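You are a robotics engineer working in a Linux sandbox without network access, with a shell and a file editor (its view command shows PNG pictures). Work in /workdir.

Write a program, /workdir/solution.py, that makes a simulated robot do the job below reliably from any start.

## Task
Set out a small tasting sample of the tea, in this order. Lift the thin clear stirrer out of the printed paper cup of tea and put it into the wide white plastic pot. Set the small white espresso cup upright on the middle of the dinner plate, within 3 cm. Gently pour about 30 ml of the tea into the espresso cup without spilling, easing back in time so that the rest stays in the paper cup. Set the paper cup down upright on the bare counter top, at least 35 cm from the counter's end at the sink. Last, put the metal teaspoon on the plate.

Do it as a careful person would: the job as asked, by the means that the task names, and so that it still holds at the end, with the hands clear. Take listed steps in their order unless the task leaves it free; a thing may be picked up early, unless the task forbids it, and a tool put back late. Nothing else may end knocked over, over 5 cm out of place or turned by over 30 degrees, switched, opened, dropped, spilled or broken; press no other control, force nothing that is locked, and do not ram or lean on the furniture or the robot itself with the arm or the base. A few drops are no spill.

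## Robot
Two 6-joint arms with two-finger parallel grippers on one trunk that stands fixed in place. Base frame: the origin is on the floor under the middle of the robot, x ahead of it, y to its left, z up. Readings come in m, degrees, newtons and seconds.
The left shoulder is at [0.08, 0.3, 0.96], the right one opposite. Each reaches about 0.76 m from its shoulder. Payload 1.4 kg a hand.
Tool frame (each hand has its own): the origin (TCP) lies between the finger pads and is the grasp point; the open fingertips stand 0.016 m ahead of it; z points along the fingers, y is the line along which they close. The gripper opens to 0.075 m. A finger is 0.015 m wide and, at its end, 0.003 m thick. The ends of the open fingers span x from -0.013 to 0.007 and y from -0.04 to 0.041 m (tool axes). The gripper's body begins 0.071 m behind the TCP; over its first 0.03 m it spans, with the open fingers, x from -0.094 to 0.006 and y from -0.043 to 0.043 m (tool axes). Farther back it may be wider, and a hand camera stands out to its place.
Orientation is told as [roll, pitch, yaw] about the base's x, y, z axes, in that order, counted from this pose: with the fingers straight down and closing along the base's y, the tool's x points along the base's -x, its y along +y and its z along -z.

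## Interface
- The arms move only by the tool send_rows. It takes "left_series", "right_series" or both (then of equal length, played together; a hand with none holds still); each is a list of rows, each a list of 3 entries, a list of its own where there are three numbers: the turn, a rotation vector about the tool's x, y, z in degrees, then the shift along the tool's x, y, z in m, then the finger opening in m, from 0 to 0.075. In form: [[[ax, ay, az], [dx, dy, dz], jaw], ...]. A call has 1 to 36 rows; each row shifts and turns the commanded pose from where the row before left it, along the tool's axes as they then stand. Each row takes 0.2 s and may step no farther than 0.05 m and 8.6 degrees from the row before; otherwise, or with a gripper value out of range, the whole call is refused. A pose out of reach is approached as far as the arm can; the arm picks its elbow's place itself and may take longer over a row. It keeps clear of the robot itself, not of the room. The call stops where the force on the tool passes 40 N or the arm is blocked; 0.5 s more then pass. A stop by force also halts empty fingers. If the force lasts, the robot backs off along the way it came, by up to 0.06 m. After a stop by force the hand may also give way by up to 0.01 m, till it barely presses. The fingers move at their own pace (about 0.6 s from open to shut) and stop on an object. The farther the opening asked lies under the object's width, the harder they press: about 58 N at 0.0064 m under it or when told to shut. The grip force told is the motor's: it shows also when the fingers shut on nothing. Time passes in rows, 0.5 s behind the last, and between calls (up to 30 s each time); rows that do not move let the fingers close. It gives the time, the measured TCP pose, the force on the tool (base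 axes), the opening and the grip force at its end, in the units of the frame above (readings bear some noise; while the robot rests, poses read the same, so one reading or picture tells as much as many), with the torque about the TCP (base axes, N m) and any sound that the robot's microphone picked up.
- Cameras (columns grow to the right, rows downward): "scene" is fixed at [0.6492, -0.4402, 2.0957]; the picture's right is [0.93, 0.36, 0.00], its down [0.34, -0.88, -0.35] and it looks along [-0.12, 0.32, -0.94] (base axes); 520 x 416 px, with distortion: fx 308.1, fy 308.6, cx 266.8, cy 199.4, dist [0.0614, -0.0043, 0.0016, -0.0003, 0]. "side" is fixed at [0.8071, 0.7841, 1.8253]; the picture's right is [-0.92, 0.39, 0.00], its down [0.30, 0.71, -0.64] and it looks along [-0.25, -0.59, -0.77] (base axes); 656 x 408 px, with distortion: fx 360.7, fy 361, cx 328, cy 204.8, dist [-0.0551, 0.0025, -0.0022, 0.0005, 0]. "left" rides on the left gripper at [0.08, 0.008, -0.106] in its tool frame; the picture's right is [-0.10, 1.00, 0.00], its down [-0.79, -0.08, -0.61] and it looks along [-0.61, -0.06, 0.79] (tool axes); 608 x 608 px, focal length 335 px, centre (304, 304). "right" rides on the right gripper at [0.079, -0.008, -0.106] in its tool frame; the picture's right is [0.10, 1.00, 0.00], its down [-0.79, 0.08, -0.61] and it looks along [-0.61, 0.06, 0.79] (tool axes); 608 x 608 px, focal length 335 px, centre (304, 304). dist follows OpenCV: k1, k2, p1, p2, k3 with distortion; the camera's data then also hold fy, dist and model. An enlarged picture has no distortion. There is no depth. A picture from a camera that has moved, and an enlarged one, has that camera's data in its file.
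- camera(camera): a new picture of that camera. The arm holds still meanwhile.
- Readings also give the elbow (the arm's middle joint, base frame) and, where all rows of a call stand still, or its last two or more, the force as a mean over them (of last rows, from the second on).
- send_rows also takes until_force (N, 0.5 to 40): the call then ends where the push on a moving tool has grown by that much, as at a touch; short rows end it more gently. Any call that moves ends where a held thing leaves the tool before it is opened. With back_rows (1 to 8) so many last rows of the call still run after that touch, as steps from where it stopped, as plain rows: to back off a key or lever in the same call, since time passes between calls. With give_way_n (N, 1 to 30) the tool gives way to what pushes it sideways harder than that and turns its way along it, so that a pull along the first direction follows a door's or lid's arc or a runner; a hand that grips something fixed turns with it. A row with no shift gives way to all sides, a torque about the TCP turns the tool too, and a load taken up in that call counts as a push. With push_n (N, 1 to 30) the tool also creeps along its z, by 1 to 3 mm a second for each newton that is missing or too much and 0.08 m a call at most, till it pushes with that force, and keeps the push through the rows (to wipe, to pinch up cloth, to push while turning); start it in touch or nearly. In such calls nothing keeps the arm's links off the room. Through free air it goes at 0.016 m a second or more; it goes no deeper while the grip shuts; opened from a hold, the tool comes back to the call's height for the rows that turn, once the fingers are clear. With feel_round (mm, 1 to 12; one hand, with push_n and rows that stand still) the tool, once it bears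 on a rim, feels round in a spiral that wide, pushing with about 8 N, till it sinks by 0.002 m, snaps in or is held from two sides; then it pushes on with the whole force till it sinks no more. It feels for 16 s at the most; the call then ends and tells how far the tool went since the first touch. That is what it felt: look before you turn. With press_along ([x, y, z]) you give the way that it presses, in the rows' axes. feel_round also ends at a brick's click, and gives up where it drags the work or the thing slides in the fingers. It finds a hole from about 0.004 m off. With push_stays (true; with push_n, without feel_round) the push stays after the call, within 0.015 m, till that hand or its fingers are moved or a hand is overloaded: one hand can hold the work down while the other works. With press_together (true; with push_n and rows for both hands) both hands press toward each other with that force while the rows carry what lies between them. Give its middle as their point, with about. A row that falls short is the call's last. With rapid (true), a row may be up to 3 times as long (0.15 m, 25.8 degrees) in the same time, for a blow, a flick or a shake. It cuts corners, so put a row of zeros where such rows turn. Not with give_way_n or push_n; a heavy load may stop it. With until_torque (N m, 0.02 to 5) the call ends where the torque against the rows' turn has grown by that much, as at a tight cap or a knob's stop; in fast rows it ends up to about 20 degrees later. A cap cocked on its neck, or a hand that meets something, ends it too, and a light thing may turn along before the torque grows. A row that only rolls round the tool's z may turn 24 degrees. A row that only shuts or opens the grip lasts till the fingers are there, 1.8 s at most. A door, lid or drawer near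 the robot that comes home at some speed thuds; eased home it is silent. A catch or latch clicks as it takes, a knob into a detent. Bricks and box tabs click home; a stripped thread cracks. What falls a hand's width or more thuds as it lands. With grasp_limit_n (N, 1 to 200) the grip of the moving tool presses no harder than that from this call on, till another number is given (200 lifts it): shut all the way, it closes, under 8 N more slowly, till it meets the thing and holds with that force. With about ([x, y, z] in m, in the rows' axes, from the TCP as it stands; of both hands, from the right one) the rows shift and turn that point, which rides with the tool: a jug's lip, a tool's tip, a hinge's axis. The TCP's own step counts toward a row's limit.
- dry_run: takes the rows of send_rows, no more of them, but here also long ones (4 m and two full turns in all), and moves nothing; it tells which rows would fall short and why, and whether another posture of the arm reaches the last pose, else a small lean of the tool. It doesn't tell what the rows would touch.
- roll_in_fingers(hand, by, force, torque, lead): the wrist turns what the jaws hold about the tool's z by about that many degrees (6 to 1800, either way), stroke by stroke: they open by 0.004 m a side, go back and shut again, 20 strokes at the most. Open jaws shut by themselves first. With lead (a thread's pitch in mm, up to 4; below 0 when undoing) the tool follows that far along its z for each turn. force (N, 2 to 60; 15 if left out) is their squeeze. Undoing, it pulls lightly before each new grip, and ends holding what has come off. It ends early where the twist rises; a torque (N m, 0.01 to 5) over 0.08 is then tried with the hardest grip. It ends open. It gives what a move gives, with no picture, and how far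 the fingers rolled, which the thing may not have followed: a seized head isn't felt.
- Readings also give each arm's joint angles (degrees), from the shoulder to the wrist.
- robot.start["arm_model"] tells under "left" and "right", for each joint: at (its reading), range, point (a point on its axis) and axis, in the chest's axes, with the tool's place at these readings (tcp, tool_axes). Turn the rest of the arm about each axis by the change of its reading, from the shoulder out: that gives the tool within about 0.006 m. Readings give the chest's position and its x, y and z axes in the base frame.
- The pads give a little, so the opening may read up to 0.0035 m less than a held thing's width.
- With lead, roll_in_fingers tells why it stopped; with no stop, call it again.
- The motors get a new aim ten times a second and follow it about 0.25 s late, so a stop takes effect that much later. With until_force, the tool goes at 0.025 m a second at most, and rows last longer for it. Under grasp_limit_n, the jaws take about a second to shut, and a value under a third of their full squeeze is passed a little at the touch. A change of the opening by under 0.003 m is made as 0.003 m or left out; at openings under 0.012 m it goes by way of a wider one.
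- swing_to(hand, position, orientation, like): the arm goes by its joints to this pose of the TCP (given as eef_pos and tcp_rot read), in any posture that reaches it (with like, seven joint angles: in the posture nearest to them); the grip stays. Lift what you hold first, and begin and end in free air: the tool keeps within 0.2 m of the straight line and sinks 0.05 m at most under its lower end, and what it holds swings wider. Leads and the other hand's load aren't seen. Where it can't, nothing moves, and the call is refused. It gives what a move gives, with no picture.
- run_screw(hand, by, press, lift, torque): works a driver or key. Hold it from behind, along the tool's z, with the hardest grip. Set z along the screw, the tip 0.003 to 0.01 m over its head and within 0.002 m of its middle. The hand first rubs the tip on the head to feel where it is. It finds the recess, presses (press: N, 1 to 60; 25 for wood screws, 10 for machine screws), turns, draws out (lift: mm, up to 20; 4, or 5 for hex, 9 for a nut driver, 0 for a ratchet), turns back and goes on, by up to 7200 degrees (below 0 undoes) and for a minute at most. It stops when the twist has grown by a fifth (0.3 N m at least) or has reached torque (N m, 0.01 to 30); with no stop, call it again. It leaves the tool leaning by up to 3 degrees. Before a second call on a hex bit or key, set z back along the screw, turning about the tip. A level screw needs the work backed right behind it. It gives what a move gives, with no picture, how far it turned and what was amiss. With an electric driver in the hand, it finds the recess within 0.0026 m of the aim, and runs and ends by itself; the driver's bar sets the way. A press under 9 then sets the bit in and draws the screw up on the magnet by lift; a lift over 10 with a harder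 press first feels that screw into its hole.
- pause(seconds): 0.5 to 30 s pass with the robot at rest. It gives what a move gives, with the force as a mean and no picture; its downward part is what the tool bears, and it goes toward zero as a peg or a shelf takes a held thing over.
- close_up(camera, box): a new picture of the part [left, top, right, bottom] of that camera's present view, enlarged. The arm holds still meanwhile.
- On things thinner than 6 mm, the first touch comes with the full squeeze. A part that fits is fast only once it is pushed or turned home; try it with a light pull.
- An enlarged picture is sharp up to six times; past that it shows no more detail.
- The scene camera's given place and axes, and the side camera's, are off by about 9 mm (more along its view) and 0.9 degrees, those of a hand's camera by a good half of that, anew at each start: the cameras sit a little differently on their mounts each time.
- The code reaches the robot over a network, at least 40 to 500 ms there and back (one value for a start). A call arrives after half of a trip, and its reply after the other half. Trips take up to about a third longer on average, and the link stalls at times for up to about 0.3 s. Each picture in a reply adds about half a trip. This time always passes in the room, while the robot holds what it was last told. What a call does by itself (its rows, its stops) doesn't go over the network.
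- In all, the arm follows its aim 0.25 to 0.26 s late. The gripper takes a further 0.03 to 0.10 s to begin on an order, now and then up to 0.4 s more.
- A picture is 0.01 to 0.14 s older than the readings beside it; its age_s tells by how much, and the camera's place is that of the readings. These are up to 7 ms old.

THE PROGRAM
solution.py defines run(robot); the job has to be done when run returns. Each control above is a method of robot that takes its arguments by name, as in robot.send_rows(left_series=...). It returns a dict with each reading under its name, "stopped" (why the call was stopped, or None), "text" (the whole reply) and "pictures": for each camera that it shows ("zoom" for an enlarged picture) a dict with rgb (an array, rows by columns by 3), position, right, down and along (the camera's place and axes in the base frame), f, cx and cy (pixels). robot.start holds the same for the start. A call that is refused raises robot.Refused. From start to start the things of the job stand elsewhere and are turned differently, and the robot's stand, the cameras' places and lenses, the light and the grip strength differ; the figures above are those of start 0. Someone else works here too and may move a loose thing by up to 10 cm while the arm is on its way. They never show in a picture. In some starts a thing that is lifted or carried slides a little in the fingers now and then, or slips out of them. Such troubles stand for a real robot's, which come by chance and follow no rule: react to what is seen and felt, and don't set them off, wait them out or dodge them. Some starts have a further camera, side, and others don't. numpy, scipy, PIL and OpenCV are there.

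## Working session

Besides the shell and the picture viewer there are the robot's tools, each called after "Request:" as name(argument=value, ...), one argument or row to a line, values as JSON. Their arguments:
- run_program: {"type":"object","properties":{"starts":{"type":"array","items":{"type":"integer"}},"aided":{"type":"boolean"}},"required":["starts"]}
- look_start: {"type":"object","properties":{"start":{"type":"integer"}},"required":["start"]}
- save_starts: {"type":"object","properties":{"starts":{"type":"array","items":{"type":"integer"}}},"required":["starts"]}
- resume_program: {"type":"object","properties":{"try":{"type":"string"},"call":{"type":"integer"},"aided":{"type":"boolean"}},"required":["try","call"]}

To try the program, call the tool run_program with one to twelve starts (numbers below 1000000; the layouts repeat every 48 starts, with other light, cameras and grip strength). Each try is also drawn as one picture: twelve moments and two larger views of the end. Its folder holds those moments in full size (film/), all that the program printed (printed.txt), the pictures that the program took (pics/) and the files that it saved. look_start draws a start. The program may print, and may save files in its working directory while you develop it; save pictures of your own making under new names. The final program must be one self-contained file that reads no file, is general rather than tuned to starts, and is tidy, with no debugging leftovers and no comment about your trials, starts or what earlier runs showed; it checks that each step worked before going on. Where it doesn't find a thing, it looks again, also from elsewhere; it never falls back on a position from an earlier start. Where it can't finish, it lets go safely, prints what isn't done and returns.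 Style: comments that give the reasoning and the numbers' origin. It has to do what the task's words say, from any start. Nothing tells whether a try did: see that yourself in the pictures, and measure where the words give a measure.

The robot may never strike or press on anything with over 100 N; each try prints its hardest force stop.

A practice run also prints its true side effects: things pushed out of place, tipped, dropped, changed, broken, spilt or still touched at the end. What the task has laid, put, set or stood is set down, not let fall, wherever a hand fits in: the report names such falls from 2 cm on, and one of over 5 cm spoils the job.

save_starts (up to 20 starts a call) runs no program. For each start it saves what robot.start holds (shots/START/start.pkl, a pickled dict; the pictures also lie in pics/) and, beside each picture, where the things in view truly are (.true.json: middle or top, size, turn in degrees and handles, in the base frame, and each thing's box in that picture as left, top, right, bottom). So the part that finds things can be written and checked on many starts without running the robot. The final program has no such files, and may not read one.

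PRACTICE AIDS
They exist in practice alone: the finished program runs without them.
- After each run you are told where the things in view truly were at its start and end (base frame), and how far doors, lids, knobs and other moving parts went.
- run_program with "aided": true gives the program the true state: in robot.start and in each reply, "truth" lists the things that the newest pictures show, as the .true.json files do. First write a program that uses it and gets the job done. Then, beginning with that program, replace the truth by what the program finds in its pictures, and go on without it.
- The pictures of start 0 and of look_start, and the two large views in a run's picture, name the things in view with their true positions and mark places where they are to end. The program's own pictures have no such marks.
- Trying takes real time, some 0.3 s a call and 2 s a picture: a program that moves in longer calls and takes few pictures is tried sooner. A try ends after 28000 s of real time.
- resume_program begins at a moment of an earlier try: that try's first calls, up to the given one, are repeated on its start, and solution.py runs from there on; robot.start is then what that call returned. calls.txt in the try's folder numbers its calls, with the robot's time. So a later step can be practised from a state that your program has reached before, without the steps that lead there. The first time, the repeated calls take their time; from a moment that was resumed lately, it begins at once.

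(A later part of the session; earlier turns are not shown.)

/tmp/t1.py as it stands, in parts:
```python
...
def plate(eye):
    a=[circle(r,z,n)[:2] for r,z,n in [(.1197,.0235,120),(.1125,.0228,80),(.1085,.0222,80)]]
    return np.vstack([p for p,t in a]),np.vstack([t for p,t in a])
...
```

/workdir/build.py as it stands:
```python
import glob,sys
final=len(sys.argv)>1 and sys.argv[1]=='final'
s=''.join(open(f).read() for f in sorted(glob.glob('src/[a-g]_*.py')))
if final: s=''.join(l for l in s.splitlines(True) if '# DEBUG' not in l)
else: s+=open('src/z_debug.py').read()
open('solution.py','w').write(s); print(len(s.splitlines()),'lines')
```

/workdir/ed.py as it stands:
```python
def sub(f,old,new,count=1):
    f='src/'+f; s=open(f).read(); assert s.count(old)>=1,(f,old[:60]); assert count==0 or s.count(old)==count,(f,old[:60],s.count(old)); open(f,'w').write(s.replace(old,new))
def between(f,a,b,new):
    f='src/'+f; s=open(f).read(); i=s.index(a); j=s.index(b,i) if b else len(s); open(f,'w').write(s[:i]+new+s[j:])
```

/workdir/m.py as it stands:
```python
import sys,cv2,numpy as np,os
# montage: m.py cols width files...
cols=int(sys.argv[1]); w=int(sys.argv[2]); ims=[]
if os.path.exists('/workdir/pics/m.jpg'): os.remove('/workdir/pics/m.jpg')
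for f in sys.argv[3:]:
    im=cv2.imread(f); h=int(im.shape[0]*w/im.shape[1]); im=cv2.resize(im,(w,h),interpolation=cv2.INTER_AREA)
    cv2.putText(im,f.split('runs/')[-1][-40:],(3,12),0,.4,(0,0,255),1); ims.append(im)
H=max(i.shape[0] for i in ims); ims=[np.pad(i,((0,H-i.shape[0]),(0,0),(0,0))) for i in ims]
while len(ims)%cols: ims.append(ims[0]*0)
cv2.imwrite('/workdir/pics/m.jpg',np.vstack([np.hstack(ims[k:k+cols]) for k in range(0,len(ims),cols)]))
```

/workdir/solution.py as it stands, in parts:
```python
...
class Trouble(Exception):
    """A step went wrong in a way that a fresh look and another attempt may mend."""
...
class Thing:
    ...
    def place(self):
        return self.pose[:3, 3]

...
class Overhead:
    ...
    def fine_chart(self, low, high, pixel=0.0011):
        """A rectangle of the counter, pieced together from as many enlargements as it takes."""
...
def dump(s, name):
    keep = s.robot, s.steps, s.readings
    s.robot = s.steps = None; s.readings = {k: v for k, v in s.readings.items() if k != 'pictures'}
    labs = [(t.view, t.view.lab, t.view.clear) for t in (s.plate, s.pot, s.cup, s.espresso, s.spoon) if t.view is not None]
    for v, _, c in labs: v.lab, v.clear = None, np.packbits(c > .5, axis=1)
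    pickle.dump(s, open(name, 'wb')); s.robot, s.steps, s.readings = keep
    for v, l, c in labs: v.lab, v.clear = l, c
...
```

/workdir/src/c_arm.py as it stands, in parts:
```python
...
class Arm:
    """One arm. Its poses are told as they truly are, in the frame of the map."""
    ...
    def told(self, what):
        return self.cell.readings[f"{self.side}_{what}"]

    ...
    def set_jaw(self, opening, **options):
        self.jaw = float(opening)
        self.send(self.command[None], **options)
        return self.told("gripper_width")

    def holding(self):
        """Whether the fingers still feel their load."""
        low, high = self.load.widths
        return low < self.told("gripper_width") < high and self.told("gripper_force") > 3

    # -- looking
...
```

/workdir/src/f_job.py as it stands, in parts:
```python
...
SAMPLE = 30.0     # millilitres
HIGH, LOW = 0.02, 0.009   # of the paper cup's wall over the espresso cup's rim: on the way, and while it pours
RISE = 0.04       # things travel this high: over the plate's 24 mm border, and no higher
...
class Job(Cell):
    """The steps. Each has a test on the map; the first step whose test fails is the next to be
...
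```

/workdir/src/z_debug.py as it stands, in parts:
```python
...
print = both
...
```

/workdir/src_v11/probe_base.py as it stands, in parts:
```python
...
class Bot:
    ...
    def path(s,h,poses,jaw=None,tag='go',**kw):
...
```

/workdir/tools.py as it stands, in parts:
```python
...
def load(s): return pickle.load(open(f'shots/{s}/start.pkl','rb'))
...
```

```bash
cd /workdir && grep -H "While\|Giving\|Not done" runs/01[2-9]*/printed.txt runs/02*/printed.txt | cut -c1-190
```

```text
runs/020_start21/printed.txt:While trying to set the espresso cup on the plate: the espresso cup is no longer where it was.
runs/020_start22/printed.txt:While trying to set the espresso cup on the plate: the espresso cup is no longer where it was.
runs/020_start4/printed.txt:While trying to set the espresso cup on the plate: neither arm can reach the espresso cup and take it on.
runs/020_start4/printed.txt:While trying to set the espresso cup on the plate: neither arm can reach the espresso cup and take it on.
runs/020_start4/printed.txt:While trying to set the espresso cup on the plate: neither arm can reach the espresso cup and take it on.
runs/020_start4/printed.txt:While trying to set the espresso cup on the plate: neither arm can reach the espresso cup and take it on.
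runs/020_start4/printed.txt:While trying to set the espresso cup on the plate: neither arm can reach the espresso cup and take it on.
runs/020_start4/printed.txt:Giving up: five attempts to set the espresso cup on the plate have failed.
runs/020_start4/printed.txt:Not done: set the espresso cup on the plate.
runs/020_start4/printed.txt:Not done: pour the sample.
runs/020_start4/printed.txt:Not done: set the paper cup down.
runs/020_start4/printed.txt:Not done: put the teaspoon on the plate.
runs/020_start41/printed.txt:While trying to set the espresso cup on the plate: the dinner plate is no longer where it was.
runs/020_start41/printed.txt:While trying to set the espresso cup on the plate: the dinner plate is no longer where it was.
runs/021_start10/printed.txt:While trying to set the espresso cup on the plate: the espresso cup is no longer where it was.
runs/021_start10/printed.txt:Giving up: five attempts to pour the sample have failed.
runs/021_start10/printed.txt:Not done: pour the sample.
runs/021_start10/printed.txt:Not done: put the teaspoon on the plate.
runs/021_start17/printed.txt:While trying to set the espresso cup on the plate: the espresso cup is no longer where it was.
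runs/021_start32/printed.txt:While trying to set the paper cup down: the paper cup cannot be set down as it is held.
runs/021_start32/printed.txt:While trying to set the paper cup down: the paper cup cannot be set down as it is held.
runs/021_start32/printed.txt:While trying to set the paper cup down: the paper cup cannot be set down as it is held.
runs/021_start32/printed.txt:While trying to set the paper cup down: the paper cup cannot be set down as it is held.
runs/021_start32/printed.txt:While trying to set the paper cup down: the paper cup cannot be set down as it is held.
runs/021_start32/printed.txt:Giving up: five attempts to set the paper cup down have failed.
runs/021_start32/printed.txt:While letting go: the paper cup cannot be set down as it is held.
runs/021_start32/printed.txt:Not done: set the paper cup down.
runs/021_start32/printed.txt:Not done: put the teaspoon on the plate.
runs/021_start5/printed.txt:While trying to put the teaspoon on the plate: the fingers have missed the teaspoon.
runs/021_start5/printed.txt:While trying to put the teaspoon on the plate: the teaspoon has slipped out of the fingers.
runs/021_start5/printed.txt:While trying to put the teaspoon on the plate: the teaspoon has slipped out of the fingers.
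runs/022_start16/printed.txt:While trying to put the teaspoon on the plate: the teaspoon is no longer where it was.
runs/022_start5/printed.txt:While trying to set the espresso cup on the plate: the espresso cup is no longer where it was.
```

```bash
cd /workdir && awk '/plan teaspoon/{p=1} p' runs/021_start5/trace.txt | grep -v "examine [pde]\|stirrer in\|peak" | cut -c1-250 | head -90; ls runs/021_start5
```

```text
  plan teaspoon right 0.6 az -66.0 pitch 45.0
180 t=271.6 r 8 [ 0.3553 -0.5138  0.9673] [0.7, -44.5, -68.0] F [3.6, -1.8, 2.8] w 0.0418 0.1 
  181 sight teaspoon ok {'teaspoon': 0.76, 'plastic': 0.8} z 1.0 change [ 0.9  2.4 -0.8] [ 0.2 -0.3 -0.1] off [-4. 15.  2.]
182 t=273.8 r 7 [ 0.3721 -0.5498  0.9105] [0.7, -44.8, -68.4] F [-0.7, 2.3, 1.0] w 0.0356 0.0 
  183 sight teaspoon FAIL {'teaspoon': 0.04, 'plastic': 0.81} z 0.3 change [0.5 0.2 0.2] [ 0.  -0.1  0.1] off [-3. 15.  2.]
184 t=275.3 r 3 [ 0.3718 -0.5496  0.9073] [0.1, -44.6, -67.6] F [-1.1, 0.6, 1.3] w 0.0356 0.2 
185 t=277.4 r 8 [ 0.3765 -0.5595  0.8702] [0.4, -45.1, -68.0] F [-1.0, 2.4, 1.8] w 0.0356 0.1 
186 t=278.6 r 3 [ 0.377  -0.5595  0.867 ] [0.4, -45.1, -68.0] F [0.9, 0.6, 2.7] w 0.0356 0.3 
187 t=279.8 r 3 [ 0.3771 -0.5595  0.8667] [0.4, -45.1, -68.0] F [-0.3, 1.7, 5.8] w 0.0356 0.4 
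188 t=282.8 r 1 [ 0.3772 -0.561   0.8667] [0.2, -45.7, -68.0] F [-2.2, 3.0, 3.2] w 0.0 39.9 
While trying to put the teaspoon on the plate: the fingers have missed the teaspoon.
189 t=284.1 r 1 [ 0.3781 -0.5613  0.8675] [0.3, -45.9, -68.1] F [1.0, 0.3, 1.1] w 0.022 0.1 
190 t=285.9 r 6 [ 0.372  -0.5512  0.8997] [-0.7, -44.9, -67.1] F [-1.1, -0.5, -2.0] w 0.022 0.0 
191 t=287.7 r 6 [ 0.3677 -0.5417  0.9933] [-1.2, -44.1, -66.5] F [-1.5, -1.3, -4.0] w 0.022 0.0 
192 t=289.9 r 8 [ 0.1745 -0.6083  1.0788] [-0.3, -24.9, -71.5] F [-1.7, 6.2, -7.1] w 0.0751 0.1 
  197 examine teaspoon 0.02 [ 0.3795 -0.5638  0.85  ] 113.0
  202 examine teaspoon 0.64 [ 0.4639 -0.5206  0.85  ] 126.0
  map tea 70.5 sample 29.6 handle -94.0 front/end 0.310 -0.627 real 1197
  plan teaspoon right 0.58 az -54.0 pitch 45.0
204 t=300.8 r 10 [ 0.4301 -0.4766  0.9688] [0.3, -44.7, -55.5] F [-5.6, 0.6, -1.5] w 0.036 0.1 
  205 sight teaspoon ok {'teaspoon': 0.7, 'plastic': 0.74} z 1.1 change [ 0.9 -2.1  1.3] [-0.1 -0.  -0. ] off [-3. 14.  3.]
206 t=303.1 r 7 [ 0.4562 -0.5079  0.9114] [0.4, -44.9, -55.6] F [-0.2, 1.6, 2.3] w 0.0329 0.0 
  207 sight teaspoon ok {'teaspoon': 0.7, 'plastic': 0.87} z 0.9 change [ 0.5  2.3 -0.4] [0.2 0.1 0.2] off [-2. 17.  3.]
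208 t=304.5 r 3 [ 0.4552 -0.5079  0.9069] [0.4, -44.9, -55.7] F [0.1, 1.3, 2.4] w 0.0329 0.0 
209 t=306.8 r 8 [ 0.464  -0.5156  0.8712] [0.6, -45.2, -56.0] F [4.1, -1.2, 1.4] w 0.0329 0.1 
210 t=307.9 r 3 [ 0.463  -0.5161  0.8684] [0.6, -45.1, -56.0] F [-1.0, 0.5, 2.4] w 0.0329 0.1 
211 t=309.1 r 3 [ 0.4632 -0.5166  0.8674] [0.6, -45.1, -56.0] F [-0.9, 1.5, 4.0] w 0.0331 0.0 
212 t=311.7 r 1 [ 0.4636 -0.5178  0.8673] [0.4, -45.5, -55.9] F [-1.3, 1.3, 2.5] w 0.0056 20.1 
213 t=314.2 r 6 [ 0.4624 -0.5159  0.8982] [-0.3, -44.5, -55.2] F [0.5, -0.4, 0.7] w 0.0 41.9 stopped in row 6 (right hand): the held thing left the tool; the commanded pose is now the measured one stopped in row 6 (right hand): the held thing left th
While trying to put the teaspoon on the plate: the teaspoon has slipped out of the fingers.
214 t=315.2 r 1 [ 0.4625 -0.5157  0.8983] [-0.3, -44.5, -55.2] F [0.5, -0.6, 0.5] w 0.022 0.0 
215 t=316.9 r 6 [ 0.4539 -0.5086  0.9289] [-1.0, -43.5, -54.6] F [-0.6, -0.1, -2.9] w 0.022 0.1 
216 t=318.5 r 5 [ 0.4478 -0.5011  0.9912] [-1.6, -42.6, -54.2] F [-1.4, 0.0, -3.8] w 0.022 0.1 
217 t=321.1 r 10 [ 0.1742 -0.6111  1.0747] [-0.3, -24.4, -71.8] F [1.6, -0.5, -0.7] w 0.0751 0.1 
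  222 examine teaspoon 0.59 [ 0.4701 -0.5236  0.85  ] 128.0
  map tea 70.5 sample 29.6 handle -94.0 front/end 0.310 -0.627 real 1300
  plan teaspoon right 0.57 az -52.0 pitch 45.0
224 t=326.4 r 10 [ 0.4355 -0.4808  0.9718] [0.7, -44.9, -54.5] F [-5.1, -0.2, -1.2] w 0.036 0.0 
  225 sight teaspoon ok {'teaspoon': 0.6, 'plastic': 0.79} z 0.8 change [-0.3 -1.8  0.3] [-0.  -0.  -0.3] off [-3. 14.  3.]
226 t=328.6 r 7 [ 0.4608 -0.5094  0.9107] [0.2, -44.8, -54.3] F [-1.3, 1.9, 1.7] w 0.0329 0.1 
  227 sight teaspoon ok {'teaspoon': 0.43, 'plastic': 0.86} z 0.8 change [ 0.6  2.4 -0.2] [0.1 0.  0.2] off [-2. 17.  3.]
228 t=330.1 r 3 [ 0.4624 -0.5121  0.9084] [0.8, -44.9, -54.4] F [0.3, 1.2, 2.6] w 0.0329 0.1 
229 t=332.2 r 8 [ 0.4692 -0.5189  0.8734] [0.7, -45.1, -54.4] F [0.0, 0.8, 1.9] w 0.0329 0.0 
230 t=333.4 r 3 [ 0.4689 -0.518   0.8691] [0.7, -45.0, -54.3] F [2.9, -1.8, 1.8] w 0.0329 0.1 
231 t=334.6 r 3 [ 0.4691 -0.519   0.8675] [0.8, -45.2, -54.4] F [0.1, 0.4, 4.3] w 0.0329 0.5 
232 t=335.7 r 3 [ 0.469  -0.5192  0.8672] [0.8, -45.2, -54.4] F [-0.3, 1.7, 7.2] w 0.0329 0.0 
233 t=338.1 r 1 [ 0.4694 -0.521   0.8675] [0.4, -45.9, -54.5] F [-1.5, 0.2, 3.6] w 0.0056 16.9 
234 t=340.2 r 6 [ 0.467  -0.5194  0.8992] [-0.2, -45.1, -54.0] F [0.0, -0.1, -0.1] w 0.0 41.2 stopped in row 6 (right hand): the held thing left the tool; the commanded pose is now the measured one stopped in row 6 (right hand): the held thing left t
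While trying to put the teaspoon on the plate: the teaspoon has slipped out of the fingers.
235 t=341.2 r 1 [ 0.4671 -0.5191  0.8992] [-0.2, -45.1, -53.9] F [-0.2, 0.3, 0.9] w 0.022 0.1 
236 t=343.0 r 6 [ 0.4589 -0.5123  0.9303] [-0.8, -44.1, -53.3] F [-0.7, 0.4, -2.6] w 0.022 0.0 
237 t=344.6 r 5 [ 0.4521 -0.506   0.9945] [-0.9, -43.5, -53.3] F [2.4, -1.9, -1.1] w 0.022 0.0 
238 t=347.1 r 10 [ 0.1749 -0.6116  1.079 ] [-0.5, -24.6, -71.6] F [2.9, -2.1, 2.7] w 0.0747 0.0 
  243 examine teaspoon 0.59 [ 0.4666 -0.5247  0.85  ] 131.0
  map tea 70.5 sample 29.6 handle -94.0 front/end 0.310 -0.627 real 1398
  plan teaspoon right 0.55 az -49.0 pitch 45.0
245 t=352.4 r 10 [ 0.4301 -0.4843  0.9734] [0.7, -45.0, -51.0] F [-1.2, -1.2, 1.7] w 0.0364 0.1 
  246 sight teaspoon ok {'teaspoon': 0.56, 'plastic': 0.75} z 1.3 change [-2.4 -2.5  0.9] [-0.2  0.1 -0.2] off [-5. 14.  4.]
247 t=354.6 r 7 [ 0.4556 -0.5118  0.9103] [0.4, -44.6, -51.1] F [-1.6, 1.3, 0.2] w 0.0333 0.1 
  248 sight teaspoon ok {'teaspoon': 0.38, 'plastic': 0.84} z 0.9 change [ 1.   2.5 -0.3] [0.2 0.  0.2] off [-3. 17.  3.]
249 t=356.0 r 3 [ 0.4581 -0.5143  0.9083] [0.7, -45.1, -51.0] F [0.3, 0.5, 2.5] w 0.0333 0.0 
250 t=358.2 r 8 [ 0.4643 -0.5208  0.8733] [0.7, -45.1, -51.0] F [-1.9, 1.8, 2.2] w 0.0333 0.0 
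251 t=359.4 r 3 [ 0.4646 -0.5211  0.8691] [0.7, -45.1, -51.0] F [0.6, -0.2, 2.3] w 0.0333 0.1 
252 t=360.5 r 3 [ 0.4641 -0.5211  0.8679] [0.7, -45.2, -51.0] F [-1.0, 1.5, 4.6] w 0.0333 0.0 
253 t=363.4 r 1 [ 0.4649 -0.5228  0.8679] [0.5, -45.8, -51.1] F [-1.8, 1.8, 2.2] w 0.0056 23.2 
254 t=365.2 r 6 [ 0.4614 -0.5211  0.8975] [-0.4, -44.5, -50.5] F [0.4, 0.1, -2.9] w 0.0056 22.8 
255 t=369.3 r 17 [ 0.5579 -0.1126  0.9368] [1.4, -46.0, 27.1] F [-6.4, -3.0, -1.9] w 0.0056 22.5 
  256 sight dinner plate ok {'dinner': 0.97, 'paper': 0.77, 'espresso': 0.89} z 1.6 change [ 1.9 -4.7  0.3] [-0.4 -0.4 -0.4] off [-6. 15.  3.]
257 t=371.2 r 5 [ 0.6131 -0.0833  0.9274] [1.9, -45.8, 27.7] F [-8.9, -3.3, -2.4] w 0.0056 22.9 
  258 sight dinner plate ok {'dinner': 0.92, 'espresso': 0.85} z 0.7 change [-0.1  0.1 -0.6] [ 0.1 -0.1  0. ] off [-7. 16.  3.]
259 t=373.7 r 8 [ 0.6224 -0.0761  0.8925] [2.1, -46.0, 27.8] F [0.2, -0.3, 1.7] w 0.0056 23.0 
260 t=374.9 r 3 [ 0.6227 -0.0761  0.8881] [2.1, -45.8, 27.7] F [0.2, 0.0, 2.1] w 0.0056 22.2 
261 t=376.1 r 3 [ 0.6225 -0.0762  0.8844] [2.1, -45.8, 27.7] F [0.5, -1.2, 2.2] w 0.0056 22.7 
262 t=377.2 r 3 [ 0.6245 -0.0754  0.8839] [2.0, -46.5, 27.9] F [-3.9, -1.7, 1.5] w 0.0056 22.4 
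263 t=378.2 r 1 [ 0.6238 -0.0763  0.8813] [2.1, -46.4, 27.5] F [2.9, 0.7, 3.0] w 0.0216 0.0 
264 t=380.3 r 6 [ 0.6139 -0.0824  0.9138] [2.1, -45.8, 27.4] F [11.2, 4.0, 0.4] w 0.0216 0.1 
265 t=381.9 r 5 [ 0.6045 -0.0858  0.9936] [2.1, -45.2, 27.4] F [-2.8, -0.6, -1.7] w 0.0216 0.1 
266 t=386.8 r 22 [ 0.1759 -0.6114  1.0803] [0.1, -25.0, -70.9] F [1.9, -3.7, 3.7] w 0.0749 0.0 
  271 examine teaspoon 0.62 [ 0.6256 -0.0758  0.855 ] -145.0
  map tea 70.5 sample 29.6 handle -96.0 front/end 0.310 -0.627 real 1504
All done; the sample reads 30 ml.
calls.txt
chart_018.png
chart_201.png
dbg_006_examine_dinner.jpg
dbg_008_examine_dinner.jpg
dbg_010_examine_plastic.jpg
dbg_012_examine_paper.jpg
dbg_014_examine_espresso.jpg
dbg_019_examine_teaspoon.jpg
dbg_020_stirrer_paper.jpg
dbg_020_stirrer_plastic.jpg
dbg_022_sight_dinner.jpg
dbg_024_sight_paper.jpg
dbg_026_sight_paper.jpg
dbg_029_sight_paper.jpg
dbg_034_sight_plastic.jpg
dbg_043_examine_dinner.jpg
dbg_044_examine_plastic.jpg
dbg_045_examine_paper.jpg
dbg_046_examine_espresso.jpg
dbg_047_examine_teaspoon.jpg
dbg_048_stirrer_paper.jpg
dbg_048_stirrer_plastic.jpg
dbg_050_sight_espresso.jpg
dbg_052_sight_espresso.jpg
dbg_054_sight_espresso.jpg
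dbg_058_grip_espresso.jpg
dbg_060_grip_espresso.jpg
dbg_060_sight_dinner.jpg
dbg_062_grip_espresso.jpg
dbg_062_sight_dinner.jpg
dbg_070_examine_dinner.jpg
dbg_071_examine_plastic.jpg
dbg_072_examine_paper.jpg
dbg_073_examine_espresso.jpg
dbg_074_examine_teaspoon.jpg
dbg_075_stirrer_paper.jpg
dbg_075_stirrer_plastic.jpg
dbg_077_sight_dinner.jpg
dbg_078_examine_paper.jpg
dbg_079_level_paper.jpg
dbg_081_sight_paper.jpg
dbg_083_sight_paper.jpg
dbg_085_sight_paper.jpg
dbg_089_grip_paper.jpg
dbg_091_grip_paper.jpg
dbg_091_sight_dinner.jpg
dbg_093_grip_paper.jpg
dbg_093_sight_dinner.jpg
dbg_109_examine_dinner.jpg
dbg_110_examine_espresso.jpg
dbg_112_sight_dinner.jpg
dbg_113_examine_espresso.jpg
dbg_114_level_espresso.jpg
dbg_116_grip_paper.jpg
dbg_116_sight_dinner.jpg
dbg_118_grip_paper.jpg
dbg_118_sight_dinner.jpg
dbg_134_examine_dinner.jpg
dbg_135_examine_espresso.jpg
dbg_137_sight_dinner.jpg
dbg_138_examine_espresso.jpg
dbg_139_level_espresso.jpg
dbg_141_grip_paper.jpg
dbg_141_sight_dinner.jpg
dbg_143_grip_paper.jpg
dbg_143_sight_dinner.jpg
dbg_159_examine_dinner.jpg
dbg_160_examine_espresso.jpg
dbg_162_sight_dinner.jpg
dbg_163_examine_espresso.jpg
dbg_164_level_espresso.jpg
dbg_166_grip_paper.jpg
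dbg_174_examine_dinner.jpg
dbg_175_examine_plastic.jpg
dbg_176_examine_paper.jpg
dbg_177_examine_espresso.jpg
dbg_178_examine_teaspoon.jpg
dbg_179_stirrer_paper.jpg
dbg_179_stirrer_plastic.jpg
dbg_181_sight_teaspoon.jpg
dbg_183_sight_teaspoon.jpg
dbg_193_examine_dinner.jpg
dbg_194_examine_plastic.jpg
dbg_195_examine_paper.jpg
dbg_196_examine_espresso.jpg
dbg_197_examine_teaspoon.jpg
dbg_202_examine_teaspoon.jpg
dbg_203_stirrer_paper.jpg
dbg_203_stirrer_plastic.jpg
dbg_205_sight_teaspoon.jpg
dbg_207_sight_teaspoon.jpg
dbg_218_examine_dinner.jpg
dbg_219_examine_plastic.jpg
dbg_220_examine_paper.jpg
dbg_221_examine_espresso.jpg
dbg_222_examine_teaspoon.jpg
dbg_223_stirrer_paper.jpg
dbg_223_stirrer_plastic.jpg
dbg_225_sight_teaspoon.jpg
dbg_227_sight_teaspoon.jpg
dbg_239_examine_dinner.jpg
dbg_240_examine_plastic.jpg
dbg_241_examine_paper.jpg
dbg_242_examine_espresso.jpg
dbg_243_examine_teaspoon.jpg
dbg_244_stirrer_paper.jpg
dbg_244_stirrer_plastic.jpg
dbg_246_sight_teaspoon.jpg
dbg_248_sight_teaspoon.jpg
dbg_256_sight_dinner.jpg
dbg_258_sight_dinner.jpg
dbg_267_examine_dinner.jpg
dbg_268_examine_plastic.jpg
dbg_269_examine_paper.jpg
dbg_270_examine_espresso.jpg
dbg_271_examine_teaspoon.jpg
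dbg_272_stirrer_paper.jpg
dbg_272_stirrer_plastic.jpg
film
film.png
log.pkl
pics
printed.txt
solution.py
state_021.pkl
state_049.pkl
state_076.pkl
state_115.pkl
state_140.pkl
state_165.pkl
state_180.pkl
state_204.pkl
state_224.pkl
state_245.pkl
state_273.pkl
trace.txt
```

```bash
cd /workdir && cp -r src src_bak_022 && python - <<'E'
from ed import *
sub('f_job.py','HIGH, LOW = 0.02, 0.009 ','HIGH, LOW = 0.02, 0.011 ')
sub('c_arm.py','''        low, high = self.load.widths
        return low < self.told("gripper_width") < high and self.told("gripper_force") > 3''','''        low, high = self.load.widths
        return (low < self.told("gripper_width") < high and self.told("gripper_force") > 3
                and "left the tool" not in (self.cell.readings["stopped"] or ""))''')
E
cat > src/y_drop.py <<'E'

# practice only: lets a thing fall on its way
import random
DROP, DONE = 'stirrer', []
_go = Arm.go
def go(s, path, speed, spin, keep_lag=False):
    if s.load is not None and s.load.name == DROP and len(path) > 25 and not DONE:
        DONE.append(1); k = int(len(path) * random.uniform(0.35, 0.8))
        _go(s, path[:k], speed, spin); jaw = s.jaw; s.set_jaw(0.075); s.set_jaw(jaw)
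        s.cell.readings = dict(s.cell.readings, stopped='left the tool')
        raise Trouble('dropped on purpose')
    return _go(s, path, speed, spin, keep_lag)
Arm.go = go
E
cat > src/y_stop.py <<'E'
_fs = Job.find_stirrer
def fs(s):
    _fs(s)
    if DONE:
        low, high = (s.front - 0.05, s.end - 0.05), (s.plate.place[0] + 0.15, s.end + 0.55)
        ch = s.overhead.fine_chart(low, high, 0.0007)
        cv2.imwrite('chart_drop.png', ch.rgb[:, :, ::-1].astype(np.uint8)); pickle.dump(ch, open('chart_drop.pkl', 'wb'))
        dump(s, 'state_drop.pkl'); raise ValueError('end of test')
Job.find_stirrer = fs
E
python build.py && cat src/y_drop.py src/y_stop.py >> solution.py && python -c "import solution"
```

```text
1930 lines
```

Request:
run_program(
  starts=[100,101,103,105,108,115,118,119],
  aided=true,
)

```text
start 100: the program ran to its end; ended at 70 s after 53 calls; force stops 0; side effects: none; picture: runs/023_start100/film.png
truly, at the start (base frame, m): drink stirrer middle [0.659, -0.105, 0.907], turned -92.0 degrees; deli pot middle [0.785, -0.22, 0.881], turned 73.0 degrees; espresso cup middle [0.469, 0.066, 0.878], turned 108.0 degrees; dinner plate middle [0.769, 0.191, 0.862], turned 104.0 degrees; paper cup middle [0.65, -0.098, 0.894], turned -90.0 degrees; cooled counter top top [0.81, 0.95, 0.85], turned -90.0 degrees; teaspoon middle [0.441, -0.24, 0.857], turned 59.0 degrees; cooled counter defrost button middle [0.422, -0.141, 0.678], slid to -0.0 (shut 0.0, open 0.004); cooled counter standby button middle [0.422, -0.141, 0.663], slid to -0.0 (shut 0.0, open 0.004); ham pack middle [0.53, 0.55, 0.855], turned -90.0 degrees; deep steel pan middle [0.692, -0.518, 0.94], turned -1.0 degrees
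truly, at the end (base frame, m): drink stirrer middle [0.678, -0.23, 0.851], turned -62.0 degrees; deli pot middle [0.785, -0.22, 0.881], turned 73.0 degrees; espresso cup middle [0.469, 0.066, 0.878], turned 108.0 degrees; dinner plate middle [0.769, 0.191, 0.862], turned 104.0 degrees; paper cup middle [0.65, -0.098, 0.894], turned -90.0 degrees; cooled counter top top [0.81, 0.95, 0.85], turned -90.0 degrees; teaspoon middle [0.441, -0.24, 0.857], turned 59.0 degrees; ham pack middle [0.53, 0.55, 0.855], turned -90.0 degrees
truly, parts that move: cooled counter defrost button slides from 0 (shut) to 4 (open) mm: -0 at the start, -0 to -0 on the way, -0 at the end; cooled counter standby button slides from 0 (shut) to 4 (open) mm: -0 at the start, -0 to -0 on the way, -0 at the end
While trying to put the stirrer into the pot: dropped on purpose.
Traceback (most recent call last):
  File "solution.py", line 1924, in run
    try: _run(robot)
         ~~~~^^^^^^^
  File "solution.py", line 1841, in run
    job.work()
    ~~~~~~~~^^
  File "solution.py", line 1486, in work
    self.survey()
    ~~~~~~~~~~~^^
  File "solution.py", line 1520, in survey
    self.find_stirrer()
    ~~~~~~~~~~~~~~~~~^^
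  File "solution.py", line 1951, in fs
    dump(s, 'state_drop.pkl'); raise ValueError('end of test')
                               ^^^^^^^^^^^^^^^^^^^^^^^^^^^^^^^
ValueError: end of test

start 101: the program ran to its end; ended at 62 s after 58 calls; force stops 0; side effects: none; picture: runs/023_start101/film.png
truly, at the start (base frame, m): drink stirrer middle [0.559, -0.455, 0.907], turned -92.0 degrees; deli pot middle [0.718, -0.57, 0.881], turned 91.0 degrees; espresso cup middle [0.415, -0.265, 0.878], turned 23.0 degrees; dinner plate middle [0.666, -0.152, 0.862], turned 6.0 degrees; paper cup middle [0.55, -0.448, 0.894], turned -90.0 degrees; cooled counter top top [0.71, 0.6, 0.85], turned -90.0 degrees; teaspoon middle [0.377, -0.579, 0.857], turned 113.0 degrees; ham pack middle [0.43, 0.2, 0.855], turned -90.0 degrees; mince portion middle [0.66, 0.32, 0.889], turned 56.0 degrees; cooled counter defrost button middle [0.322, -0.491, 0.678], slid to -0.0 (shut 0.0, open 0.004); cooled counter standby button middle [0.322, -0.491, 0.663], slid to -0.0 (shut 0.0, open 0.004); mince portion middle [0.66, 0.42, 0.889], turned 67.0 degrees; prep board middle [0.71, 0.42, 0.859], turned -88.0 degrees; mince portion middle [0.66, 0.52, 0.889], turned -174.0 degrees; mince portion middle [0.76, 0.42, 0.889], turned -101.0 degrees; mince portion middle [0.76, 0.52, 0.889], turned 175.0 degrees
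truly, at the end (base frame, m): drink stirrer middle [0.523, -0.589, 0.851], turned -23.0 degrees; deli pot middle [0.718, -0.57, 0.881], turned 91.0 degrees; espresso cup middle [0.415, -0.265, 0.878], turned 23.0 degrees; dinner plate middle [0.666, -0.152, 0.862], turned 6.0 degrees; paper cup middle [0.549, -0.45, 0.894], turned -89.0 degrees; cooled counter top top [0.71, 0.6, 0.85], turned -90.0 degrees; teaspoon middle [0.377, -0.579, 0.857], turned 113.0 degrees
truly, parts that move: cooled counter defrost button slides from 0 (shut) to 4 (open) mm: -0 at the start, -0 to -0 on the way, -0 at the end; cooled counter standby button slides from 0 (shut) to 4 (open) mm: -0 at the start, -0 to -0 on the way, -0 at the end
While trying to put the stirrer into the pot: dropped on purpose.
Traceback (most recent call last):
  File "solution.py", line 1924, in run
    try: _run(robot)
         ~~~~^^^^^^^
  File "solution.py", line 1841, in run
    job.work()
    ~~~~~~~~^^
  File "solution.py", line 1486, in work
    self.survey()
    ~~~~~~~~~~~^^
  File "solution.py", line 1520, in survey
    self.find_stirrer()
    ~~~~~~~~~~~~~~~~~^^
  File "solution.py", line 1951, in fs
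    dump(s, 'state_drop.pkl'); raise ValueError('end of test')
                               ^^^^^^^^^^^^^^^^^^^^^^^^^^^^^^^
ValueError: end of test

start 103: the program ran to its end; ended at 70 s after 57 calls; force stops 0; side effects: none; picture: runs/023_start103/film.png
truly, at the start (base frame, m): drink stirrer middle [0.559, -0.405, 0.907], turned -92.0 degrees; deli pot middle [0.637, -0.561, 0.881], turned 175.0 degrees; espresso cup middle [0.429, -0.218, 0.878], turned -169.0 degrees; dinner plate middle [0.637, -0.156, 0.862], turned 0.0 degrees; paper cup middle [0.55, -0.398, 0.894], turned -90.0 degrees; cooled counter top top [0.71, 0.65, 0.85], turned -90.0 degrees; teaspoon middle [0.368, -0.428, 0.857], turned 7.0 degrees; ham pack middle [0.43, 0.25, 0.855], turned -90.0 degrees; mince portion middle [0.66, 0.37, 0.889], turned 56.0 degrees; cooled counter defrost button middle [0.322, -0.441, 0.678], slid to -0.0 (shut 0.0, open 0.004); cooled counter standby button middle [0.322, -0.441, 0.663], slid to -0.0 (shut 0.0, open 0.004); mince portion middle [0.66, 0.47, 0.889], turned 67.0 degrees; prep board middle [0.71, 0.47, 0.859], turned -88.0 degrees; mince portion middle [0.66, 0.57, 0.889], turned -174.0 degrees; mince portion middle [0.76, 0.47, 0.889], turned -101.0 degrees; deep steel pan middle [0.592, -0.818, 0.94], turned -1.0 degrees
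truly, at the end (base frame, m): drink stirrer middle [0.54, -0.478, 0.853], turned -121.0 degrees; deli pot middle [0.637, -0.561, 0.881], turned 175.0 degrees; espresso cup middle [0.429, -0.218, 0.878], turned -169.0 degrees; dinner plate middle [0.637, -0.156, 0.862], turned 0.0 degrees; paper cup middle [0.55, -0.398, 0.894], turned -89.0 degrees; cooled counter top top [0.71, 0.65, 0.85], turned -90.0 degrees; teaspoon middle [0.368, -0.428, 0.857], turned 7.0 degrees
truly, parts that move: cooled counter defrost button slides from 0 (shut) to 4 (open) mm: -0 at the start, -0 to -0 on the way, -0 at the end; cooled counter standby button slides from 0 (shut) to 4 (open) mm: -0 at the start, -0 to -0 on the way, -0 at the end; burger press ram slides from 0 (shut) to 97 (open) mm: -0 at the start, -0 to -0 on the way, -0 at the end
While trying to put the stirrer into the pot: dropped on purpose.
Traceback (most recent call last):
  File "solution.py", line 1924, in run
    try: _run(robot)
         ~~~~^^^^^^^
  File "solution.py", line 1841, in run
    job.work()
    ~~~~~~~~^^
  File "solution.py", line 1486, in work
    self.survey()
    ~~~~~~~~~~~^^
  File "solution.py", line 1520, in survey
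    self.find_stirrer()
    ~~~~~~~~~~~~~~~~~^^
  File "solution.py", line 1951, in fs
    dump(s, 'state_drop.pkl'); raise ValueError('end of test')
                               ^^^^^^^^^^^^^^^^^^^^^^^^^^^^^^^
ValueError: end of test

start 105: the program ran to its end; ended at 69 s after 54 calls; force stops 0; side effects: none; picture: runs/023_start105/film.png
truly, at the start (base frame, m): drink stirrer middle [0.559, -0.455, 0.907], turned -92.0 degrees; deli pot middle [0.735, -0.478, 0.881], turned 175.0 degrees; espresso cup middle [0.403, -0.206, 0.878], turned -171.0 degrees; dinner plate middle [0.63, -0.185, 0.862], turned -67.0 degrees; paper cup middle [0.55, -0.448, 0.894], turned -90.0 degrees; cooled counter top top [0.71, 0.6, 0.85], turned -90.0 degrees; teaspoon middle [0.55, -0.566, 0.857], turned -118.0 degrees; ham pack middle [0.43, 0.2, 0.855], turned -90.0 degrees; cooled counter defrost button middle [0.322, -0.491, 0.678], slid to -0.0 (shut 0.0, open 0.004); mince portion middle [0.66, 0.32, 0.889], turned 56.0 degrees; cooled counter standby button middle [0.322, -0.491, 0.663], slid to -0.0 (shut 0.0, open 0.004); mince portion middle [0.66, 0.42, 0.889], turned 67.0 degrees; prep board middle [0.71, 0.42, 0.859], turned -88.0 degrees; mince portion middle [0.66, 0.52, 0.889], turned -174.0 degrees; mince portion middle [0.76, 0.42, 0.889], turned -101.0 degrees; mince portion middle [0.76, 0.52, 0.889], turned 175.0 degrees
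truly, at the end (base frame, m): drink stirrer middle [0.681, -0.485, 0.851], turned -157.0 degrees; deli pot middle [0.735, -0.478, 0.881], turned 175.0 degrees; espresso cup middle [0.403, -0.206, 0.878], turned -171.0 degrees; dinner plate middle [0.63, -0.185, 0.862], turned -67.0 degrees; paper cup middle [0.544, -0.451, 0.894], turned -94.0 degrees; cooled counter top top [0.71, 0.6, 0.85], turned -90.0 degrees; teaspoon middle [0.55, -0.566, 0.857], turned -118.0 degrees
truly, parts that move: cooled counter defrost button slides from 0 (shut) to 4 (open) mm: -0 at the start, -0 to -0 on the way, -0 at the end; cooled counter standby button slides from 0 (shut) to 4 (open) mm: -0 at the start, -0 to -0 on the way, -0 at the end
While trying to put the stirrer into the pot: dropped on purpose.
Traceback (most recent call last):
  File "solution.py", line 1924, in run
    try: _run(robot)
         ~~~~^^^^^^^
  File "solution.py", line 1841, in run
    job.work()
    ~~~~~~~~^^
  File "solution.py", line 1486, in work
    self.survey()
    ~~~~~~~~~~~^^
  File "solution.py", line 1520, in survey
    self.find_stirrer()
    ~~~~~~~~~~~~~~~~~^^
  File "solution.py", line 1951, in fs
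    dump(s, 'state_drop.pkl'); raise ValueError('end of test')
                               ^^^^^^^^^^^^^^^^^^^^^^^^^^^^^^^
ValueError: end of test

start 108: the program ran to its end; ended at 63 s after 54 calls; force stops 0; side effects: none; picture: runs/023_start108/film.png
truly, at the start (base frame, m): drink stirrer middle [0.559, -0.405, 0.907], turned -92.0 degrees; deli pot middle [0.711, -0.426, 0.881], turned -29.0 degrees; espresso cup middle [0.426, -0.224, 0.878], turned -60.0 degrees; dinner plate middle [0.652, -0.159, 0.862], turned 93.0 degrees; paper cup middle [0.55, -0.398, 0.894], turned -90.0 degrees; cooled counter top top [0.71, 0.65, 0.85], turned -90.0 degrees; teaspoon middle [0.376, -0.497, 0.857], turned -75.0 degrees; ham pack middle [0.43, 0.25, 0.855], turned -90.0 degrees; mince portion middle [0.66, 0.37, 0.889], turned 56.0 degrees; cooled counter defrost button middle [0.322, -0.441, 0.678], slid to -0.0 (shut 0.0, open 0.004); cooled counter standby button middle [0.322, -0.441, 0.663], slid to -0.0 (shut 0.0, open 0.004); mince portion middle [0.66, 0.47, 0.889], turned 67.0 degrees; prep board middle [0.71, 0.47, 0.859], turned -88.0 degrees; mince portion middle [0.66, 0.57, 0.889], turned -174.0 degrees; mince portion middle [0.76, 0.47, 0.889], turned -101.0 degrees; deep steel pan middle [0.592, -0.818, 0.94], turned -1.0 degrees
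truly, at the end (base frame, m): drink stirrer middle [0.463, -0.407, 0.851], turned -33.0 degrees; deli pot middle [0.711, -0.426, 0.881], turned -29.0 degrees; espresso cup middle [0.426, -0.224, 0.878], turned -60.0 degrees; dinner plate middle [0.652, -0.159, 0.862], turned 93.0 degrees; paper cup middle [0.549, -0.398, 0.894], turned -89.0 degrees; cooled counter top top [0.71, 0.65, 0.85], turned -90.0 degrees; teaspoon middle [0.376, -0.497, 0.857], turned -75.0 degrees
truly, parts that move: cooled counter defrost button slides from 0 (shut) to 4 (open) mm: -0 at the start, -0 to -0 on the way, -0 at the end; cooled counter standby button slides from 0 (shut) to 4 (open) mm: -0 at the start, -0 to -0 on the way, -0 at the end; burger press ram slides from 0 (shut) to 97 (open) mm: -0 at the start, -0 to -0 on the way, -0 at the end
While trying to put the stirrer into the pot: dropped on purpose.
Traceback (most recent call last):
  File "solution.py", line 1924, in run
    try: _run(robot)
         ~~~~^^^^^^^
  File "solution.py", line 1841, in run
    job.work()
    ~~~~~~~~^^
  File "solution.py", line 1486, in work
    self.survey()
    ~~~~~~~~~~~^^
  File "solution.py", line 1520, in survey
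    self.find_stirrer()
    ~~~~~~~~~~~~~~~~~^^
  File "solution.py", line 1951, in fs
    dump(s, 'state_drop.pkl'); raise ValueError('end of test')
                               ^^^^^^^^^^^^^^^^^^^^^^^^^^^^^^^
ValueError: end of test

start 115: the program ran to its end; ended at 75 s after 57 calls; force stops 0; side effects: none; picture: runs/023_start115/film.png
truly, at the start (base frame, m): drink stirrer middle [0.609, -0.055, 0.907], turned -92.0 degrees; deli pot middle [0.792, -0.178, 0.881], turned 83.0 degrees; espresso cup middle [0.482, 0.146, 0.878], turned -148.0 degrees; dinner plate middle [0.739, 0.239, 0.862], turned -32.0 degrees; paper cup middle [0.6, -0.048, 0.894], turned -90.0 degrees; cooled counter top top [0.76, 1.0, 0.85], turned -90.0 degrees; teaspoon middle [0.484, -0.131, 0.857], turned -131.0 degrees; cooled counter defrost button middle [0.372, -0.091, 0.678], slid to -0.0 (shut 0.0, open 0.004); ham pack middle [0.48, 0.6, 0.855], turned -90.0 degrees; cooled counter standby button middle [0.372, -0.091, 0.663], slid to -0.0 (shut 0.0, open 0.004); deep steel pan middle [0.642, -0.468, 0.94], turned -1.0 degrees
truly, at the end (base frame, m): drink stirrer middle [0.666, -0.166, 0.851], turned -168.0 degrees; deli pot middle [0.792, -0.178, 0.881], turned 83.0 degrees; espresso cup middle [0.482, 0.146, 0.878], turned -148.0 degrees; dinner plate middle [0.739, 0.239, 0.862], turned -32.0 degrees; paper cup middle [0.6, -0.047, 0.894], turned -85.0 degrees; cooled counter top top [0.76, 1.0, 0.85], turned -90.0 degrees; teaspoon middle [0.484, -0.131, 0.857], turned -131.0 degrees; ham pack middle [0.48, 0.6, 0.855], turned -90.0 degrees
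truly, parts that move: cooled counter defrost button slides from 0 (shut) to 4 (open) mm: -0 at the start, -0 to -0 on the way, -0 at the end; cooled counter standby button slides from 0 (shut) to 4 (open) mm: -0 at the start, -0 to -0 on the way, -0 at the end
While trying to put the stirrer into the pot: dropped on purpose.
Traceback (most recent call last):
  File "solution.py", line 1924, in run
    try: _run(robot)
         ~~~~^^^^^^^
  File "solution.py", line 1841, in run
    job.work()
    ~~~~~~~~^^
  File "solution.py", line 1486, in work
    self.survey()
    ~~~~~~~~~~~^^
  File "solution.py", line 1520, in survey
    self.find_stirrer()
    ~~~~~~~~~~~~~~~~~^^
  File "solution.py", line 1951, in fs
    dump(s, 'state_drop.pkl'); raise ValueError('end of test')
                               ^^^^^^^^^^^^^^^^^^^^^^^^^^^^^^^
ValueError: end of test

start 118: the program ran to its end; ended at 69 s after 55 calls; force stops 0; side effects: none; picture: runs/023_start118/film.png
truly, at the start (base frame, m): deli pot middle [0.657, -0.658, 0.881], turned -95.0 degrees; espresso cup middle [0.406, -0.259, 0.878], turned -6.0 degrees; dinner plate middle [0.702, -0.286, 0.862], turned 9.0 degrees; paper cup middle [0.55, -0.498, 0.894], turned -90.0 degrees; cooled counter top top [0.71, 0.55, 0.85], turned -90.0 degrees; teaspoon middle [0.384, -0.572, 0.857], turned -6.0 degrees; ham pack middle [0.43, 0.15, 0.855], turned -90.0 degrees; cooled counter defrost button middle [0.322, -0.541, 0.678], slid to -0.0 (shut 0.0, open 0.004); mince portion middle [0.66, 0.27, 0.889], turned 56.0 degrees; cooled counter standby button middle [0.322, -0.541, 0.663], slid to -0.0 (shut 0.0, open 0.004); mince portion middle [0.66, 0.37, 0.889], turned 67.0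 degrees; mince portion middle [0.66, 0.47, 0.889], turned -174.0 degrees; prep board middle [0.71, 0.37, 0.859], turned -88.0 degrees; mince portion middle [0.76, 0.37, 0.889], turned -101.0 degrees; mince portion middle [0.76, 0.47, 0.889], turned 175.0 degrees
truly, at the end (base frame, m): drink stirrer middle [0.617, -0.575, 0.851], turned 124.0 degrees; deli pot middle [0.657, -0.658, 0.881], turned -95.0 degrees; espresso cup middle [0.406, -0.259, 0.878], turned -6.0 degrees; dinner plate middle [0.702, -0.286, 0.862], turned 9.0 degrees; paper cup middle [0.55, -0.498, 0.894], turned -90.0 degrees; cooled counter top top [0.71, 0.55, 0.85], turned -90.0 degrees; teaspoon middle [0.384, -0.572, 0.857], turned -6.0 degrees
truly, parts that move: cooled counter defrost button slides from 0 (shut) to 4 (open) mm: -0 at the start, -0 to -0 on the way, -0 at the end; cooled counter standby button slides from 0 (shut) to 4 (open) mm: -0 at the start, -0 to -0 on the way, -0 at the end
While trying to put the stirrer into the pot: dropped on purpose.
Traceback (most recent call last):
  File "solution.py", line 1924, in run
    try: _run(robot)
         ~~~~^^^^^^^
  File "solution.py", line 1841, in run
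    job.work()
    ~~~~~~~~^^
  File "solution.py", line 1486, in work
    self.survey()
    ~~~~~~~~~~~^^
  File "solution.py", line 1520, in survey
    self.find_stirrer()
    ~~~~~~~~~~~~~~~~~^^
  File "solution.py", line 1951, in fs
    dump(s, 'state_drop.pkl'); raise ValueError('end of test')
                               ^^^^^^^^^^^^^^^^^^^^^^^^^^^^^^^
ValueError: end of test

start 119: the program ran to its end; ended at 60 s after 59 calls; force stops 0; side effects: none; picture: runs/023_start119/film.png
truly, at the start (base frame, m): deli pot middle [0.667, -0.469, 0.881], turned -126.0 degrees; espresso cup middle [0.395, -0.194, 0.878], turned -69.0 degrees; dinner plate middle [0.739, -0.148, 0.862], turned -75.0 degrees; paper cup middle [0.55, -0.398, 0.894], turned -90.0 degrees; cooled counter top top [0.71, 0.65, 0.85], turned -90.0 degrees; teaspoon middle [0.379, -0.563, 0.857], turned -8.0 degrees; ham pack middle [0.43, 0.25, 0.855], turned -90.0 degrees; cooled counter defrost button middle [0.322, -0.441, 0.678], slid to -0.0 (shut 0.0, open 0.004); mince portion middle [0.66, 0.37, 0.889], turned 56.0 degrees; cooled counter standby button middle [0.322, -0.441, 0.663], slid to -0.0 (shut 0.0, open 0.004); mince portion middle [0.66, 0.47, 0.889], turned 67.0 degrees; prep board middle [0.71, 0.47, 0.859], turned -88.0 degrees; mince portion middle [0.66, 0.57, 0.889], turned -174.0 degrees; mince portion middle [0.76, 0.47, 0.889], turned -101.0 degrees; deep steel pan middle [0.592, -0.818, 0.94], turned -1.0 degrees
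truly, at the end (base frame, m): deli pot middle [0.667, -0.469, 0.881], turned -126.0 degrees; espresso cup middle [0.395, -0.194, 0.878], turned -69.0 degrees; dinner plate middle [0.739, -0.148, 0.862], turned -75.0 degrees; paper cup middle [0.55, -0.398, 0.894], turned -90.0 degrees; cooled counter top top [0.71, 0.65, 0.85], turned -90.0 degrees; teaspoon middle [0.379, -0.563, 0.857], turned -8.0 degrees
truly, parts that move: cooled counter defrost button slides from 0 (shut) to 4 (open) mm: -0 at the start, -0 to -0 on the way, -0 at the end; cooled counter standby button slides from 0 (shut) to 4 (open) mm: -0 at the start, -0 to -0 on the way, -0 at the end
While trying to put the stirrer into the pot: dropped on purpose.
Traceback (most recent call last):
  File "solution.py", line 1924, in run
    try: _run(robot)
         ~~~~^^^^^^^
  File "solution.py", line 1841, in run
    job.work()
    ~~~~~~~~^^
  File "solution.py", line 1486, in work
    self.survey()
    ~~~~~~~~~~~^^
  File "solution.py", line 1520, in survey
    self.find_stirrer()
    ~~~~~~~~~~~~~~~~~^^
  File "solution.py", line 1951, in fs
    dump(s, 'state_drop.pkl'); raise ValueError('end of test')
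                               ^^^^^^^^^^^^^^^^^^^^^^^^^^^^^^^
ValueError: end of test
```

```bash
cd /workdir && python m.py 3 600 runs/023_start{100,101,103,105,108,115}/chart_drop.png && python -c "
import cv2;print(cv2.imread('runs/023_start100/chart_drop.png').shape)"
```

```text
(801, 858, 3)
```

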